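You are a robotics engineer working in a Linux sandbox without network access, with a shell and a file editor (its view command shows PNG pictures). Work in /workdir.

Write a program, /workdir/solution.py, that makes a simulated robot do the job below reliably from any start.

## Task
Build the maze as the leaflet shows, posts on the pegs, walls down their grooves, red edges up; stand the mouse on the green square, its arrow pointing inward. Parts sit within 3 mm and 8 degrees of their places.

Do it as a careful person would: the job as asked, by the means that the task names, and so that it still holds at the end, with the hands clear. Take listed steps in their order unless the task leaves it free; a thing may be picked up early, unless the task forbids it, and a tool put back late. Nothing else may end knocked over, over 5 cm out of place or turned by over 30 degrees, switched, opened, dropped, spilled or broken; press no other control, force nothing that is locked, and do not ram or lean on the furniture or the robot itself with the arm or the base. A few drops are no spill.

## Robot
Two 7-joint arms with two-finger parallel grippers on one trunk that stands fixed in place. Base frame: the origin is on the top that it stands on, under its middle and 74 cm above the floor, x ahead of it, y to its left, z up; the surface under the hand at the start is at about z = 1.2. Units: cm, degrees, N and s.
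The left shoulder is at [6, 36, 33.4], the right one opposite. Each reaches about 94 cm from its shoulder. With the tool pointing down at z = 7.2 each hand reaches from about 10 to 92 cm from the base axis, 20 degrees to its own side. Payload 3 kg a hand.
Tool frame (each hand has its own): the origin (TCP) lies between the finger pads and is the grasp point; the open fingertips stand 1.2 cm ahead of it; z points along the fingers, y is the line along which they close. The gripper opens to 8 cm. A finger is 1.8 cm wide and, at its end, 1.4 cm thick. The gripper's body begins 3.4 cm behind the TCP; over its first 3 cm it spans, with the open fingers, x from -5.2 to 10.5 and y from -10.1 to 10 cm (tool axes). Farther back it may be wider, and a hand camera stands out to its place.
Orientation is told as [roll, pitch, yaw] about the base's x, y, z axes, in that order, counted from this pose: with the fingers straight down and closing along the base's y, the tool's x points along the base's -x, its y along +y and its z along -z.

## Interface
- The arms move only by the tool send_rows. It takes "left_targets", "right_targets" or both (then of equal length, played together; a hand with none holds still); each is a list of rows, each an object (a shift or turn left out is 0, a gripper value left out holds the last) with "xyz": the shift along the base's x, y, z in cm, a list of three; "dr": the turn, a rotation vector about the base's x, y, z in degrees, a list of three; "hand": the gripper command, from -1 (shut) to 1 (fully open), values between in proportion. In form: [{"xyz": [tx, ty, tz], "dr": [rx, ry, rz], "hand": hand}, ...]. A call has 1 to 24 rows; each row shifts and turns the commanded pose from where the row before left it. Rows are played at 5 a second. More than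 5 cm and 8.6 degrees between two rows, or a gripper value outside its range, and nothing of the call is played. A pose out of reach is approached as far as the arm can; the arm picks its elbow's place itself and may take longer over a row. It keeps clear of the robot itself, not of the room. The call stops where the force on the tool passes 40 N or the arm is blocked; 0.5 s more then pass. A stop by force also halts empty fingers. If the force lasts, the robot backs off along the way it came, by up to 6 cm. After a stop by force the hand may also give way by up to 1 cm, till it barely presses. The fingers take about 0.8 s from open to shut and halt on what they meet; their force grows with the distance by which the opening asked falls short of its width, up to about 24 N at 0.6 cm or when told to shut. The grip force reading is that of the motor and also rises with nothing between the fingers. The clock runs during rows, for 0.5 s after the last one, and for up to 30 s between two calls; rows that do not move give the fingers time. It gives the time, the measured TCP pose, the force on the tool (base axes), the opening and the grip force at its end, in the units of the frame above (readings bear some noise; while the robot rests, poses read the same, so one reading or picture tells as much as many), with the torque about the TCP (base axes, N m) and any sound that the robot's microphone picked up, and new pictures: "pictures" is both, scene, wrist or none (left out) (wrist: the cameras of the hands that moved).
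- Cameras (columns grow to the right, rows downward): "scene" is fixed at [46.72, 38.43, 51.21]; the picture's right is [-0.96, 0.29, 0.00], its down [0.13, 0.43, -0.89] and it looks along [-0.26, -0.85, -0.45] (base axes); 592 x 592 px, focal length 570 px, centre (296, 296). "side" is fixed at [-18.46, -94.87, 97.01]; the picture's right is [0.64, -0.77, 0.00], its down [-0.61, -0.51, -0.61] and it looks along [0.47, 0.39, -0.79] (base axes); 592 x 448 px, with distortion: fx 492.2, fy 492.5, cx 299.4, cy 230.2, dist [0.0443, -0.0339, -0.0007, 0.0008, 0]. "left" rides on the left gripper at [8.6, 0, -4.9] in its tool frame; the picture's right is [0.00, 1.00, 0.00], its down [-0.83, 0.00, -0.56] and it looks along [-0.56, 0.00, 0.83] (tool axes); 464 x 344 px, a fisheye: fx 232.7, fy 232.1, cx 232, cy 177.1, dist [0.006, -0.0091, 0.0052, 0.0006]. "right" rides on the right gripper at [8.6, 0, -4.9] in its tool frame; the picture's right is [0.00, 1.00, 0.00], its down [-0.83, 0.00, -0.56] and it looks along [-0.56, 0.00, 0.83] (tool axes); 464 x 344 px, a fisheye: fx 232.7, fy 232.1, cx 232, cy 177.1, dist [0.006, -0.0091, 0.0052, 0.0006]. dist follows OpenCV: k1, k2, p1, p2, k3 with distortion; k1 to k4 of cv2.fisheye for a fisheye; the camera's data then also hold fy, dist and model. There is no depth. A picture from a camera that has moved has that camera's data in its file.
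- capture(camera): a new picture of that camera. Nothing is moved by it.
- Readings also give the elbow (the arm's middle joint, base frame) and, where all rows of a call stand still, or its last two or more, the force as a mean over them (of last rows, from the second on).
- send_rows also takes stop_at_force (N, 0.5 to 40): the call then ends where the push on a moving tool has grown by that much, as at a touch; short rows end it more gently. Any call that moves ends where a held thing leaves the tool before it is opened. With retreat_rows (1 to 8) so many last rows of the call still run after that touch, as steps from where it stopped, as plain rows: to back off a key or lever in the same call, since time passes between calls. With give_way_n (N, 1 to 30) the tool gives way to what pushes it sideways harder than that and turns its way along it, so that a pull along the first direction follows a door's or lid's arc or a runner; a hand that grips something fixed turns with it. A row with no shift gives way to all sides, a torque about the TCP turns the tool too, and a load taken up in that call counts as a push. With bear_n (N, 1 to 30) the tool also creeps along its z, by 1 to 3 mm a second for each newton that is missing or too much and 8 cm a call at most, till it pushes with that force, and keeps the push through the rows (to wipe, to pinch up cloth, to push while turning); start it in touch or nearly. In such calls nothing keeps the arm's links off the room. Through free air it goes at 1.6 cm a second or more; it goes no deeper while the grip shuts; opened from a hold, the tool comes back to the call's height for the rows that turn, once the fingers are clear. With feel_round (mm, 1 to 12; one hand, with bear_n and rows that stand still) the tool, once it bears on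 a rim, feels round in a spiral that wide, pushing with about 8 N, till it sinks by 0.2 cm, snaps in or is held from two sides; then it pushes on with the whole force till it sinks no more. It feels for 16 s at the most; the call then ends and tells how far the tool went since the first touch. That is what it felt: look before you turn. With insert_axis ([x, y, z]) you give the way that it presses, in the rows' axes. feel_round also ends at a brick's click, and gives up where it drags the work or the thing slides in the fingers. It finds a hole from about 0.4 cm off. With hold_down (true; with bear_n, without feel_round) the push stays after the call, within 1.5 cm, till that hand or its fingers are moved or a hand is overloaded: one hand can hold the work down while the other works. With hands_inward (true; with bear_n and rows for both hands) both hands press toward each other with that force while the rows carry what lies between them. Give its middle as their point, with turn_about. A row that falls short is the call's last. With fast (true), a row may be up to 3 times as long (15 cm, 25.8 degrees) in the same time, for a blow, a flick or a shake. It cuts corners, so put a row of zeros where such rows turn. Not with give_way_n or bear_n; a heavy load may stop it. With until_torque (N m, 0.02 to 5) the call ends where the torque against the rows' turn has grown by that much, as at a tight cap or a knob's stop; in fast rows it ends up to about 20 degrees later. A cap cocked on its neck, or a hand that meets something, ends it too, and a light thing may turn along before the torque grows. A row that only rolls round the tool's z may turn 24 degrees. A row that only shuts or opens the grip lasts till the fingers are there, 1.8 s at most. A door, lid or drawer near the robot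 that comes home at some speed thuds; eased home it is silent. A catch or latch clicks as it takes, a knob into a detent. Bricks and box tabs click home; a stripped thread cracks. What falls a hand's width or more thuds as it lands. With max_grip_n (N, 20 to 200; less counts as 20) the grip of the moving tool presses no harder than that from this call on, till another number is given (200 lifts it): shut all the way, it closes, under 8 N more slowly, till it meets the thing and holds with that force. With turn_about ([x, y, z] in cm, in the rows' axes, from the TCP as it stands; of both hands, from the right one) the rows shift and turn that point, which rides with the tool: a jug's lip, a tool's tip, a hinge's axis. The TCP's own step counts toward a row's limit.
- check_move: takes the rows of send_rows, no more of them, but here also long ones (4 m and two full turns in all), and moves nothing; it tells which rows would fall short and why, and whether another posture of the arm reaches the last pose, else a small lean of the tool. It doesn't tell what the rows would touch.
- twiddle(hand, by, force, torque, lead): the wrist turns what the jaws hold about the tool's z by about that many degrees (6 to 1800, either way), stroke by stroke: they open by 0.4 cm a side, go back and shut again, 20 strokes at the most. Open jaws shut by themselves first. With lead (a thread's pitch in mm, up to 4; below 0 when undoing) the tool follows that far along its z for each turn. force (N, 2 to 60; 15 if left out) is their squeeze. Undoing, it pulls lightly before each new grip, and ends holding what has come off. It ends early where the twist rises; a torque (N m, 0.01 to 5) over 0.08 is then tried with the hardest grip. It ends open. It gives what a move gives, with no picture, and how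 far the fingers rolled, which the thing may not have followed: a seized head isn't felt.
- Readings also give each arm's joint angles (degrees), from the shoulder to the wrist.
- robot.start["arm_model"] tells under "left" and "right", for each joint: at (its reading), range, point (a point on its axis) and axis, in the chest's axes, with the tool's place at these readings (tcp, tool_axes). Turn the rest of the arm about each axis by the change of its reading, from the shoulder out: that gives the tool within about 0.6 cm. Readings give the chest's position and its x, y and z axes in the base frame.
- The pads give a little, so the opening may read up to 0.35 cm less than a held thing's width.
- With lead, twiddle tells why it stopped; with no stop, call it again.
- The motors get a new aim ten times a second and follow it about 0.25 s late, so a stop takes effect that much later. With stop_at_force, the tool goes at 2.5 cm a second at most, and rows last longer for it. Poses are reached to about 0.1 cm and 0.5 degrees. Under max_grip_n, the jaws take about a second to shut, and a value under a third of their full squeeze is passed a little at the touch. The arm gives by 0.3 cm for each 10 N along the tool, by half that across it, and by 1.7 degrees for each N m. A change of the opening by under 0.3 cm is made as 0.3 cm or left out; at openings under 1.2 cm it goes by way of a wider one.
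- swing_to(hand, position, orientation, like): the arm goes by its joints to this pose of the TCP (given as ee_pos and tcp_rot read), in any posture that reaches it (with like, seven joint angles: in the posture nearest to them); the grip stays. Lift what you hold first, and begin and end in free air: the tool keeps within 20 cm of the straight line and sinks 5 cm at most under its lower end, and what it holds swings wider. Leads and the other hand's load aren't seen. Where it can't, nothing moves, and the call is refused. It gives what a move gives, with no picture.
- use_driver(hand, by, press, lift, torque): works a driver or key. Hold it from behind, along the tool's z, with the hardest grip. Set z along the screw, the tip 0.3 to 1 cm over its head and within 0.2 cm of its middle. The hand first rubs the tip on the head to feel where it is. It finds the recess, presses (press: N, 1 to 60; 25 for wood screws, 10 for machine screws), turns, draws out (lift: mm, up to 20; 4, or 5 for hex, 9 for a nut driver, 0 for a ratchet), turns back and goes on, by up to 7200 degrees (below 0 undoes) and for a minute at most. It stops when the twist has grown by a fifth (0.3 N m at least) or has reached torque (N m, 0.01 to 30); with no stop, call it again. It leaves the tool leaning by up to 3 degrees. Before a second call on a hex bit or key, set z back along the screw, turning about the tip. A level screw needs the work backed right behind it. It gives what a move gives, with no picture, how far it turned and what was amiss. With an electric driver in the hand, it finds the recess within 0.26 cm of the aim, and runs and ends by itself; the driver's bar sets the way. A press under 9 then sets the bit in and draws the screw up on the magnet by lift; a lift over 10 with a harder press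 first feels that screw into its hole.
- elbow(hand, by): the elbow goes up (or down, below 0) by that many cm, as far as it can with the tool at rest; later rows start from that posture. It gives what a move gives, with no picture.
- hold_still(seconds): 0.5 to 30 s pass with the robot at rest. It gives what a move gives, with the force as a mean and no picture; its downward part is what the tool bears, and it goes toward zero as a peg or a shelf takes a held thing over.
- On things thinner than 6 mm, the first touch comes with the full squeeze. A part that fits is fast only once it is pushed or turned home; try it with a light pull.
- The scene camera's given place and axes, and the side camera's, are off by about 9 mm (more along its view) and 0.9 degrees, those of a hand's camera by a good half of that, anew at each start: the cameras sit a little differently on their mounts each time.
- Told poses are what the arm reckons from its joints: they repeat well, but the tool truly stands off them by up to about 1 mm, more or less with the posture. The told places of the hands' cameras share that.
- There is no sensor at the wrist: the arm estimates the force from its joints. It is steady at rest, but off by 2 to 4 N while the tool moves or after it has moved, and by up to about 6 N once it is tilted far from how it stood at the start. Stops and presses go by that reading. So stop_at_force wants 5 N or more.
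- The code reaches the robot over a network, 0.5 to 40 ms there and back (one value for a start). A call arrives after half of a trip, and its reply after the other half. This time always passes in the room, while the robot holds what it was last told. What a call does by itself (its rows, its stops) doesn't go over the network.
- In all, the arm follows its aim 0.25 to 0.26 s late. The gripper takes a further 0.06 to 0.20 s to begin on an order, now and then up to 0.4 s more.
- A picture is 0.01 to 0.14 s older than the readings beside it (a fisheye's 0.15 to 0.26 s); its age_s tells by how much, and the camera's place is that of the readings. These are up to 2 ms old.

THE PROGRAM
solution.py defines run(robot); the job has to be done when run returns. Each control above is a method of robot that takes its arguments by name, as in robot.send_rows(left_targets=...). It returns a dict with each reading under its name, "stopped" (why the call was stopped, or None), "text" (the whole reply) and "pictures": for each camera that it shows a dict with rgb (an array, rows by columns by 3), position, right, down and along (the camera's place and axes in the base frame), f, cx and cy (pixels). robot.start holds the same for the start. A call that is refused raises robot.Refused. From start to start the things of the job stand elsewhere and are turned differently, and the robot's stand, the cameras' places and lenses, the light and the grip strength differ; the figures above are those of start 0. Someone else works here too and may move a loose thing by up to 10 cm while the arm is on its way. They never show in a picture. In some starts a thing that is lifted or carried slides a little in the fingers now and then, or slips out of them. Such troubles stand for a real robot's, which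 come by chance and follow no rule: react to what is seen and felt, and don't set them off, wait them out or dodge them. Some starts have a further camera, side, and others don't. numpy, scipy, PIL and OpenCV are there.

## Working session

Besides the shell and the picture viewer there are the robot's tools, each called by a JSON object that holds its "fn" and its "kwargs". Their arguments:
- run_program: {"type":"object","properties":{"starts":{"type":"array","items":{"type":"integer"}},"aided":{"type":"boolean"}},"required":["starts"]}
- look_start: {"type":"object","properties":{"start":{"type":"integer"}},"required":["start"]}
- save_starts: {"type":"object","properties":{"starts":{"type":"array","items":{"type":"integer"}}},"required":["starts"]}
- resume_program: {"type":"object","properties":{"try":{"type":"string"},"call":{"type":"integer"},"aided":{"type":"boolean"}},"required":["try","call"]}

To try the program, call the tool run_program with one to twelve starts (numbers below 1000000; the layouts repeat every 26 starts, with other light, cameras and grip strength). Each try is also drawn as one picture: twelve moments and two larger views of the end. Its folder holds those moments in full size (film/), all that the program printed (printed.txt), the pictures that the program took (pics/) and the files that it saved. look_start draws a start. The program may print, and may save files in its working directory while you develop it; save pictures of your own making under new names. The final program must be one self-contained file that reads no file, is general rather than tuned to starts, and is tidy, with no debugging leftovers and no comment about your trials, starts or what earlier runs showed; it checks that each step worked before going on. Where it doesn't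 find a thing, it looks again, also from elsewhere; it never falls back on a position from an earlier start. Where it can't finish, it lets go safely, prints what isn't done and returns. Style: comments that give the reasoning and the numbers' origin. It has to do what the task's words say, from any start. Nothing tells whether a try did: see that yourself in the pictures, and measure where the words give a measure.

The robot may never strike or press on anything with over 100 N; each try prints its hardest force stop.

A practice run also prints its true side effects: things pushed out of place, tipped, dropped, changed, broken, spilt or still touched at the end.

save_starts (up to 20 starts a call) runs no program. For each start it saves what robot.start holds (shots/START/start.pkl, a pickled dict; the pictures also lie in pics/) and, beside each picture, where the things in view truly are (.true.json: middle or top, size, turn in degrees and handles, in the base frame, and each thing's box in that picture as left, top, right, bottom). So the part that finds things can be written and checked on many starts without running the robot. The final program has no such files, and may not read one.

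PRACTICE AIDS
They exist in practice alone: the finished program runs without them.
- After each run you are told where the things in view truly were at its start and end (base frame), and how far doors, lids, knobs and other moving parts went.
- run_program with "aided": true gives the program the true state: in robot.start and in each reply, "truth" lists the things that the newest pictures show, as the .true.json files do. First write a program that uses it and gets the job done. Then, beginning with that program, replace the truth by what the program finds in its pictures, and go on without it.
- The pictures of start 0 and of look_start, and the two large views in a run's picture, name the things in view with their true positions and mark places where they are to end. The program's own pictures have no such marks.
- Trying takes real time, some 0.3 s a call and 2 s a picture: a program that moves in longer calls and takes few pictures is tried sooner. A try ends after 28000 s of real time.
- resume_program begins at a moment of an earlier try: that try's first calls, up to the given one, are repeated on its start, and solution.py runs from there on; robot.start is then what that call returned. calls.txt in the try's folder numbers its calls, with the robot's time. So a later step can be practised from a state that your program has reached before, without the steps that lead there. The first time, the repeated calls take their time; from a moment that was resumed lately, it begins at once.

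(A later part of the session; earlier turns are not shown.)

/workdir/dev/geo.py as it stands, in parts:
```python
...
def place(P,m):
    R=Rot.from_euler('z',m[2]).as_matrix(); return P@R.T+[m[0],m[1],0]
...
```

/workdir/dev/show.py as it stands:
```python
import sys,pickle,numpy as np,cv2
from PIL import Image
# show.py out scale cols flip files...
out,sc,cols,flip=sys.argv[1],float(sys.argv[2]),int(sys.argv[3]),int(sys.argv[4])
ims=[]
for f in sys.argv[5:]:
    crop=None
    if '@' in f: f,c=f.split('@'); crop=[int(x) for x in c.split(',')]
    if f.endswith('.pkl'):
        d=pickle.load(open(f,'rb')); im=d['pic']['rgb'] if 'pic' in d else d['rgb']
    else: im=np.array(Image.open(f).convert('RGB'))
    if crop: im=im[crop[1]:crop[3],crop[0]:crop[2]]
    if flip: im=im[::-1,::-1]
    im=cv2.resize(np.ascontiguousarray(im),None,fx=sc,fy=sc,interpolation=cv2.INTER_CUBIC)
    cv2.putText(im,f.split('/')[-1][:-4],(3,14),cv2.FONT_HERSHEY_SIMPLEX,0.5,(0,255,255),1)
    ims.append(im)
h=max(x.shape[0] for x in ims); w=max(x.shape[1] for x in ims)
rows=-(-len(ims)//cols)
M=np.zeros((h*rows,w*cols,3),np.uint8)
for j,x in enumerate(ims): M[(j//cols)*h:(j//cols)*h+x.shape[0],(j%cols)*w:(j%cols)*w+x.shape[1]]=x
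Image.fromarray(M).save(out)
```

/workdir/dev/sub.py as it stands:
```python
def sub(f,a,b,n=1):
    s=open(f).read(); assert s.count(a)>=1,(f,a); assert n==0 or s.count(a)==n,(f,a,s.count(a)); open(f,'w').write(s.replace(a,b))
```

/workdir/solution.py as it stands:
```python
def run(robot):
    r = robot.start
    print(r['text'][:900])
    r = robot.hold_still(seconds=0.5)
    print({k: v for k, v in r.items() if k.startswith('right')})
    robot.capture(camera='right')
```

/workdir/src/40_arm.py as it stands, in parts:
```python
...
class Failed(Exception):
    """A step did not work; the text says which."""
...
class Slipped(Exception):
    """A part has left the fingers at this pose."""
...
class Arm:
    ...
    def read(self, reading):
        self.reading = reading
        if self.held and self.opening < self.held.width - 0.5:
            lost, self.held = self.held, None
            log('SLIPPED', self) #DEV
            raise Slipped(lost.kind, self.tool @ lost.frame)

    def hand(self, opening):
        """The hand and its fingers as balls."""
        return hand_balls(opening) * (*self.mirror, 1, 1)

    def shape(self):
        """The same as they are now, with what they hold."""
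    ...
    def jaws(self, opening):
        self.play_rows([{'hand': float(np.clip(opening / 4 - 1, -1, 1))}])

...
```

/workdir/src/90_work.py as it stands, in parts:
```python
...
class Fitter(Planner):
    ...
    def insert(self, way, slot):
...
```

```bash
cd /workdir && cp dev/final_041.py solution.py && grep -hE "# PLAN.* mouse \[" runs/03[3-9]*/log.txt runs/040*/log.txt | sed -E 's/.*mouse \[[^]]*\] //' | sed -E 's/^\(\[([^,]*), [^]]*\], \[([^]]*)\], ([^)]*)\) [0-9.]* (.*)/\1 | \2 | \4/' | sort | uniq -c | sort -rn | head -12; echo; for f in $(grep -lE "# PLAN.* mouse \[[^]]*\] \(\[0.0, 0.0" runs/0[234]*/log.txt); do echo $f; grep -A14 -E "# PLAN.* mouse \[[^]]*\] \(\[0.0, 0.0" $f | grep -oE " w[0-9.]+ " | tr -d '\n'; echo; done | head -30; echo; grep -h "SLIPPED" runs/0[234]*/log.txt | grep -oE " w[0-9.]+ " | sort | uniq -c | sort -k2 | tr '\n' ' '
```

```text
     47 -1.5 | -1.0, 0.0, 0.0 | direct short 0.0
     10 -1.5 | 1.0, -0.0, 0.0 | direct short 0.0
      4 0.0 | -1.0, 0.0, 0.0 | direct short 0.0
      2 0.0 | 1.0, -0.0, 0.0 | direct short 0.0
      2 -1.5 | -1.0, 0.0, 0.0 | relay

runs/020_start26/log.txt
 w6.73  w6.73  w6.73  w6.73  w5.59  w5.59  w5.59  w5.59  w5.59 
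runs/023_start62/log.txt
 w6.72  w6.72  w6.72  w6.72  w5.6  w5.6  w5.6  w5.6  w5.6  w5.6 
runs/027_start78/log.txt
 w6.69  w6.69  w6.69  w6.69  w5.57  w5.57  w5.57  w5.57  w5.57  w6.66  w6.66  w6.66  w6.66  w6.66  w5.57  w5.57  w5.57  w5.57 
runs/027_start96/log.txt
 w6.66  w6.66  w6.66  w6.66  w5.59  w5.59  w5.59  w5.59  w5.59  w6.72  w6.72  w6.72  w6.72  w5.59  w5.59  w5.59  w5.59  w5.59 
runs/027_start99/log.txt
 w6.66  w6.66  w6.66  w6.66  w6.66  w5.59  w5.59  w5.59  w5.59  w5.59 
runs/032_start81/log.txt
 w6.69  w6.69  w6.69  w6.69  w5.61  w5.61  w6.62  w5.59  w6.62  w6.62  w3.23  w3.23  w3.23  w3.23  w2.05  w2.05  w6.6  w2.05  w6.6  w6.6 
runs/034_start122/log.txt
 w6.67  w6.67  w6.67  w6.67  w6.67  w5.57  w5.57  w5.57  w5.57  w5.57 
runs/035_start130/log.txt
 w6.67  w6.67  w6.67  w6.67  w5.57  w5.57  w5.57  w5.57  w5.57  w5.57  w5.57 
runs/038_start166/log.txt
 w6.74  w6.74  w6.74  w6.74  w5.59  w5.59  w5.59  w5.59  w5.59 
runs/038_start174/log.txt
 w6.7  w6.7  w6.7  w6.7  w6.7  w5.59  w5.59  w5.59  w5.59  w5.59  w5.59 
runs/038_start177/log.txt
 w6.65  w6.65  w6.65  w6.65  w6.65  w5.55  w5.55  w5.55  w5.55  w5.55 
runs/040_start1014/log.txt
 w6.7  w6.7  w6.7  w6.7  w5.56  w5.56  w5.56  w5.56  w5.56  w5.56  w5.56 

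     37  w0.0        1  w0.36        1  w0.95  
```

View /workdir/runs/041_start1041/film.png

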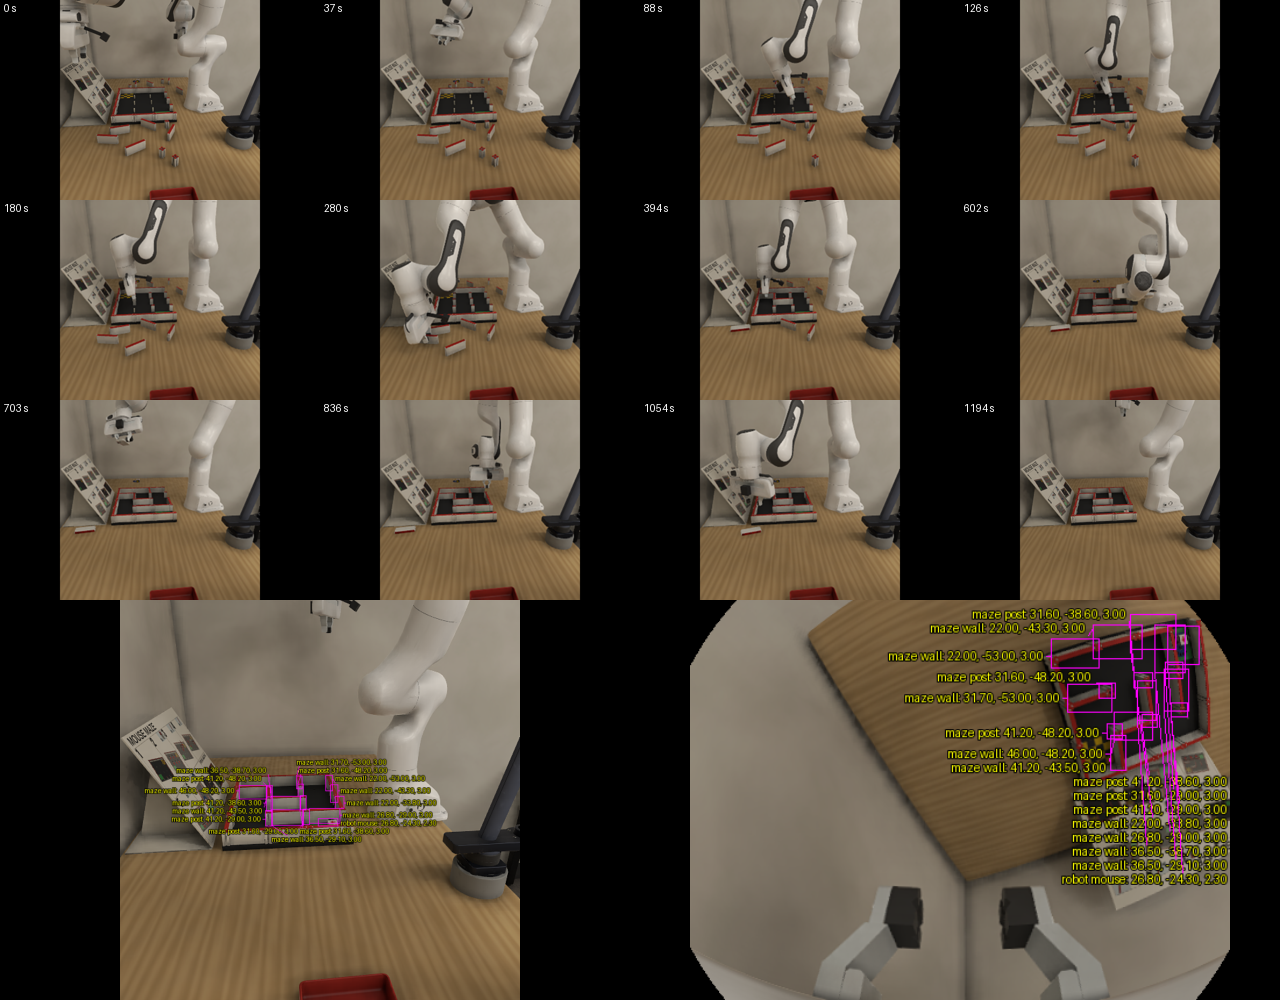

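```bash
cd /workdir && awk '{print $4,$5,$6,$7}' runs/041_start1041/calls.txt | sort | uniq -c; cd runs/041_start1041/pics; python - <<'E'
import glob,re
pics=sorted(glob.glob('*.png'),key=lambda f:int(f.split('_')[0]))
caps=[l.split() for l in open('../calls.txt') if 'capture' in l]
print(len(pics),len(caps))
pics=[p for p in pics if int(p.split('_')[0])>0][-len(caps):]
print(' '.join(f"{p[:-4]}:{float(c[1]):.0f}" for p,c in zip(pics,caps) if 250<float(c[1])<420))
E
```

```text
    132 capture   
     30 check_move   
    132 hold_still   
    333 send_rows   
    174 swing_to   
136 132
230_right:252 236_right:257 243_right:266 249_right:276 259_right:286 266_right:292 273_right:302 277_right:307 287_right:318 290_right:322 294_right:327 298_right:330 304_right:340 313_right:352 320_right:358 326_right:368 331_right:372 340_right:382 347_right:389 354_right:399 358_right:405 366_right:414 373_right:419
```

```bash
cd /workdir && python dev/show.py view/a.png 0.7 4 0 $(for x in 249 259 273 277 287 290 294 298 304 313 326 331; do echo runs/041_start1041/pics/${x}_right.png; done); awk '$2>300 && $2<332' runs/041_start1041/calls.txt | awk '{printf "%s:%s:%s ", $1,$2,substr($4,1,5)}'
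```

```text
236:301.1:send_ 237:302.1:hold_ 238:302.1:captu 239:303.9:send_ 240:306.3:swing 241:307.3:hold_ 242:307.3:captu 243:307.4:check 244:309.1:send_ 245:311.0:send_ 246:311.9:send_ 247:313.4:send_ 248:314.9:swing 249:317.4:swing 250:318.4:hold_ 251:318.4:captu 252:320.9:swing 253:322.0:hold_ 254:322.0:captu 255:324.0:swing 256:326.1:swing 257:327.1:hold_ 258:327.1:captu 259:329.3:swing 260:330.3:hold_ 261:330.3:captu 
```

View /workdir/view/a.png

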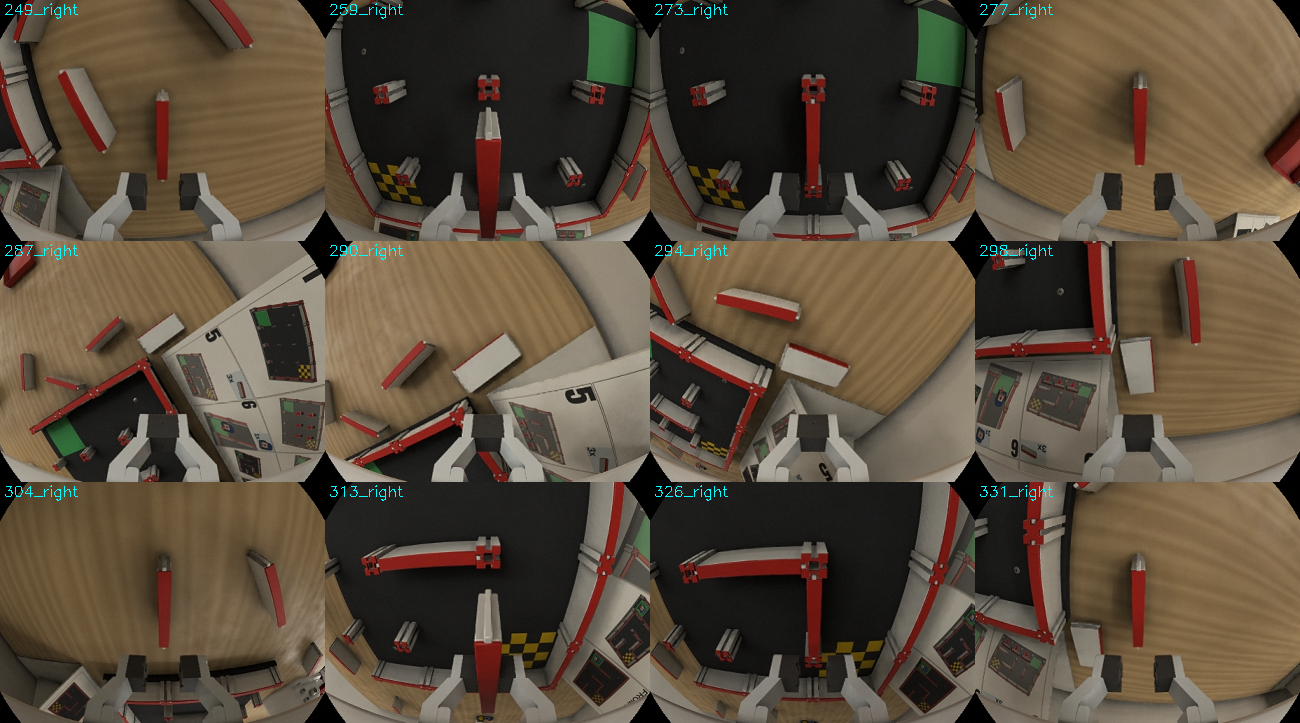

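```bash
cd /workdir && cat > dev/pt.py <<'E'
# pt.py rundir t0 t1 : pictures with their times, and the calls between
import glob,sys,os
d,t0,t1=sys.argv[1],float(sys.argv[2]),float(sys.argv[3])
pics=sorted(map(os.path.basename,glob.glob(d+'/pics/*.png')),key=lambda f:int(f.split('_')[0]))
calls=[l.split() for l in open(d+'/calls.txt')]
n=sum(c[3]=='capture' for c in calls); pics=iter(pics[-n:])
out=[];last=0
for c in calls:
    t=float(c[1]); p=next(pics) if c[3]=='capture' else None
    if t0<t<t1:
        if p: out.append(f'[{p[:-4]}@{t:.0f}]')
        elif c[3]!='hold_still': out.append({'send_rows':'r','swing_to':'S','check_move':'c'}[c[3]]+f'{t-last:.1f}')
    last=t
print(' '.join(out))
E
python dev/pt.py runs/041_start1041 560 1200
```

```text
r1.2 S5.7 S1.4 [490_right@569] r2.8 r3.5 r1.4 r1.3 r1.3 S1.0 [499_right@582] c0.1 r1.0 r2.1 r0.9 r1.7 S2.2 S1.8 [508_right@592] r1.2 r0.7 r1.7 [513_right@597] r1.2 [516_right@599] r1.0 [519_right@601] r1.0 r0.7 r0.7 r0.7 r1.7 [527_right@607] r2.0 [530_right@610] r1.1 r1.4 [534_right@614] r7.9 S1.6 S1.2 [539_right@625] r0.8 r1.5 S1.8 S1.2 [545_right@632] S1.9 [549_right@634] S3.0 S1.0 [553_right@639] S2.1 S0.9 [557_right@643] r9.2 S2.0 S2.1 S4.2 [563_right@662] c0.1 r0.9 r1.9 r1.6 r1.5 r0.7 r2.2 S3.0 S2.6 S2.5 S2.9 S1.0 [578_left@684] S1.9 [581_left@687] S2.9 [584_left@691] r3.9 S1.3 S2.4 S2.5 S2.4 S2.1 S3.0 S2.3 c0.0 r4.1 [597_left@716] c0.2 r1.7 [601_left@719] r1.9 r1.6 r0.9 r2.5 S8.7 S6.3 [610_left@742] r2.7 r3.1 r1.4 r1.3 r0.7 r2.1 S1.9 S1.3 S2.9 S2.1 S2.7 [623_right@765] c0.1 r1.7 r1.9 r0.9 r1.5 S9.3 S3.8 S2.4 S1.8 [635_right@789] r1.2 r0.7 r0.7 r0.7 r1.7 [642_right@795] r4.7 r1.6 r0.9 r1.3 [648_right@805] r31.1 S2.4 S2.7 S1.7 [655_right@844] r3.6 r2.3 r2.8 r1.5 S1.8 [662_right@857] S2.4 [665_right@860] S3.0 S1.0 [669_right@865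] S2.1 [672_right@868] r31.5 S3.1 S1.1 [678_right@905] r2.8 r2.0 r5.3 r1.5 r1.6 S1.7 [686_right@921] S1.9 [689_right@924] S2.3 [692_right@927] S2.1 [695_right@930] S2.0 [698_right@933] r10.1 S1.6 [702_right@946] c0.0 r0.9 r2.0 r1.4 r1.5 r0.8 r7.4 S4.1 S2.9 S2.1 c0.0 r4.1 [717_left@974] c0.2 r1.7 [721_left@977] r2.1 r0.9 r1.4 r2.5 S9.9 S2.1 [729_left@997] r2.9 r3.1 r0.9 r2.0 r0.7 r3.5 S1.8 S1.3 S3.2 S2.1 S2.0 [743_right@1022] c0.2 r0.9 r1.9 r0.9 r1.5 S1.5 S1.7 [752_right@1031] S2.4 S1.2 S1.5 [757_right@1037] S2.4 [760_right@1041] S2.2 [763_right@1044] S3.6 [766_right@1049] r5.6 S2.0 [771_right@1057] c0.1 r0.9 r1.9 r1.6 r1.5 r0.7 r4.1 S2.3 S1.6 S1.8 S1.7 c0.0 r4.1 [786_left@1081] c0.2 r1.7 [790_left@1084] r2.4 r0.9 r0.9 r2.7 S9.7 S2.3 S2.2 [800_left@1106] r3.0 r3.4 r0.9 r1.3 r0.8 r3.5 S2.2 S3.0 S3.0 S2.8 S1.6 [814_right@1132] c0.0 r1.7 r1.9 r0.9 r1.5 S2.6 S2.2 [823_right@1144] r2.0 r1.4 r0.7 r0.7 r1.7 [830_right@1152] r4.7 r1.5 r0.9 r1.3 [836_right@1161] r1.7 S2.2 [840_right@1166] c0.1 r0.9 r1.9 r0.9 r1.5 S3.5 S1.9 S1.8 [851_right@1179] r1.4 r0.7 r0.7 r0.7 r1.3 r1.5 r1.3 [860_right@1188] S2.4 S3.1
```

```bash
cd /workdir && python dev/show.py view/a.png 0.7 4 0 $(for x in 530_right 534_right 539_right 563_right 648_right 655_right 662_right 678_right 686_right 702_right 752_right 771_right; do echo runs/041_start1041/pics/${x}.png; done)
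```

```text
(no output)
```

View /workdir/view/a.png

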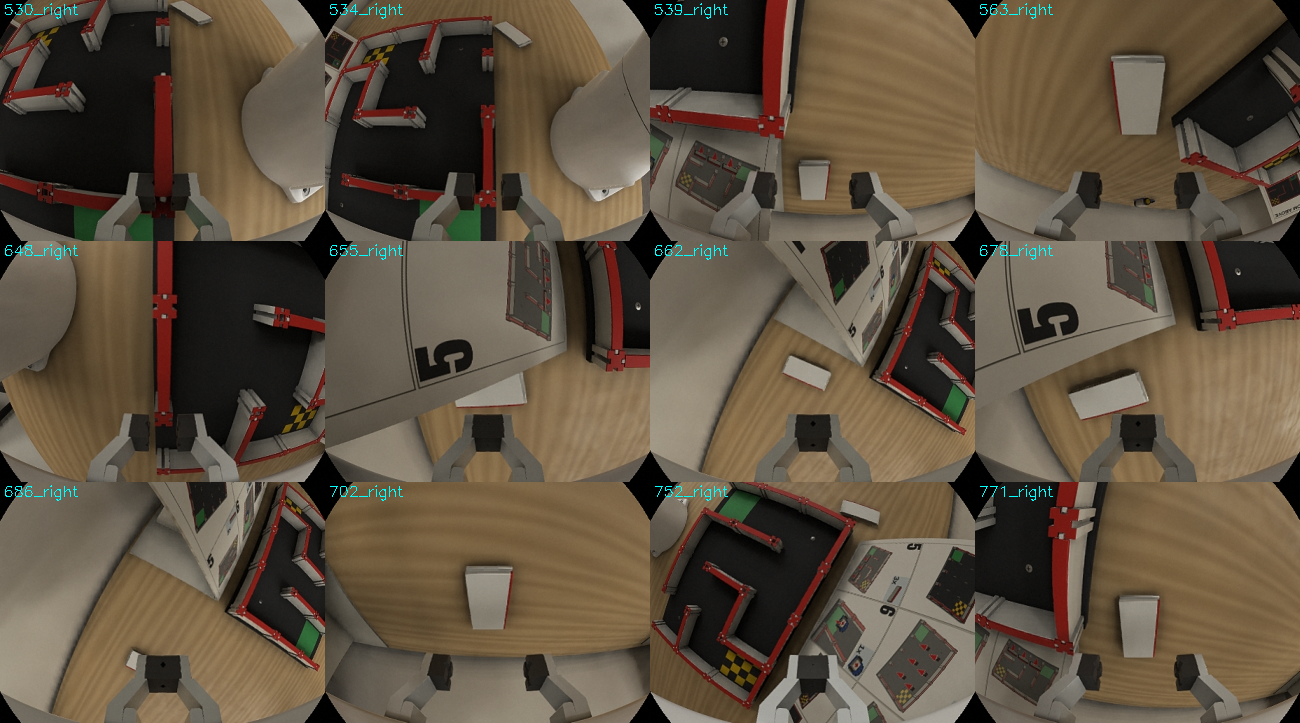

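```bash
cd /workdir && export OMP_NUM_THREADS=1 && python - <<'E'
import sys; sys.path.insert(0,'dev')
from sub import sub
sub('src/40_arm.py',"""        self.reading = reading
        if self.held and self.opening < self.held.width - 0.5:
            lost, self.held = self.held, None
            log('SLIPPED', self) #DEV
            raise Slipped(lost.kind, self.tool @ lost.frame)
""","""        self.reading = reading
        if self.held and self.opening < self.held.width - 0.5:
            log('SLIPPED', self) #DEV
            # Only fingers that shut all the way are empty; they may also have slid to a narrower place.
            held, self.held = self.held, None
            self.jaws(0)
            if self.opening < 0.2:
                raise Slipped(held.kind, self.tool @ held.frame)
            held.width, held.slid, self.held = self.opening, True, held
            raise Failed(f'the {held.kind} has shifted in the fingers')
""")
E
python dev/build.py; grep -B3 -A6 -hE "SLIPPED.* w0\.(36|95)" runs/0[234]*/log.txt | cut -c1-200 | head -24
```

```text
2421 lines
    969.9 r rows [30.43, -7.62, 2.84] [0.1, -0.3, 166.9] F[-0.4, -0.5, 0.4] w1.97 g0.0 j[30, 18, 12, 156, -31, 7, -95] 
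    971.1 r rows [30.43, -7.62, 2.84] [0.1, -0.2, 166.9] F[-0.5, -0.6, 0.6] w0.97 g22.4 j[30, 18, 12, 156, -31, 7, -95] 
    972.6 r rows [30.35, -7.72, 9.24] [0.1, -0.3, 166.9] F[-1.2, 0.4, -1.4] w0.97 g22.2 j[15, 4, 33, 161, -6, 17, -113] 
    974.5 r SLIPPED [50.9, -23.77, 14.67] [-10.6, -3.7, 82.9] F[-1.4, 0.7, -0.3] w0.36 g0.0 j[3, 3, 12, 151, -5, 14, -63] 
    TEXT t_torque: [-0.22, -0.19, 0.04] | right_grip_width: 0.36 | right_finger_force: 0.0 | right_joint angles: [2.6, 3.4, 12.0, 151.4, -4.9, 14.2, -63.4] | right_elbow: [15.8, -33.8, 64.49] | chest 
  # LOSS a wall slipped out of the fingers [ 51.4 -23.7  11.9  -6.  -10.7  82.3]
    975.6 r swing(44) [50.88, -23.74, 14.65] [-10.5, -3.7, 82.9] F[-1.3, 0.7, -0.2] w0.0 g17.0 j[3, 3, 12, 151, -5, 14, -63] STOP stopped (right hand): the held thing left the tool; the commanded pose
    976.8 r swing(0) [47.56, -30.87, 19.05] [-0.6, 0.7, 59.4] F[-0.3, 1.4, -3.1] w0.0 g17.0 j[-1, -8, 8, 152, 0, 36, -52] 
  # view v155 cpu 178
  #   seen wall [ 34.75 -14.82  -0.  ] 140.1 1.0
--
    69.1 r rows [60.92, -4.75, 6.12] [0.1, 23.7, 131.2] F[0.0, 0.7, -1.3] w2.6 g0.0 j[23, 38, 11, 107, -48, 42, -61] 
    71.0 r rows [60.82, -4.88, 2.78] [-0.1, 24.1, 131.2] F[2.2, 0.6, -0.6] w2.6 g0.1 j[24, 42, 9, 106, -51, 40, -58] 
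    72.0 r rows [60.83, -4.88, 2.8] [-0.1, 24.1, 131.2] F[2.5, 0.7, -0.2] w1.57 g21.0 j[24, 42, 9, 106, -51, 40, -58] 
    73.5 r SLIPPED [60.87, -4.77, 9.25] [0.0, 24.1, 131.2] F[1.1, 0.1, -0.5] w0.95 g0.1 j[23, 34, 12, 108, -47, 44, -63] 
  # LOSS a post slipped out of the fingers [ 6.090e+01 -4.800e+00  6.500e+00 -1.000e-01  1.000e-01  1.312e+02]
    74.4 r swing(18) [60.87, -4.74, 9.25] [-0.1, 24.1, 131.2] F[1.5, 0.0, -0.5] w0.0 g16.4 j[23, 34, 12, 108, -47, 44, -63] STOP stopped (right hand): the held thing left the tool; the commanded pose 
    76.0 r swing(0) [48.49, -0.34, 7.55] [13.0, 13.7, 98.4] F[1.2, 0.9, -1.8] w0.0 g16.2 j[31, 33, 11, 110, -12, 56, -47] 
    77.5 r swing(0) [60.73, -14.37, 20.53] [-0.2, 0.1, 89.7] F[-0.8, 0.3, -1.1] w0.0 g16.6 j[8, 16, 15, 118, -6, 47, -64] 
  # view v014 cpu 12
  #   seen wall [ 65.38 -11.8   -0.  ] 161.1 0.97
```

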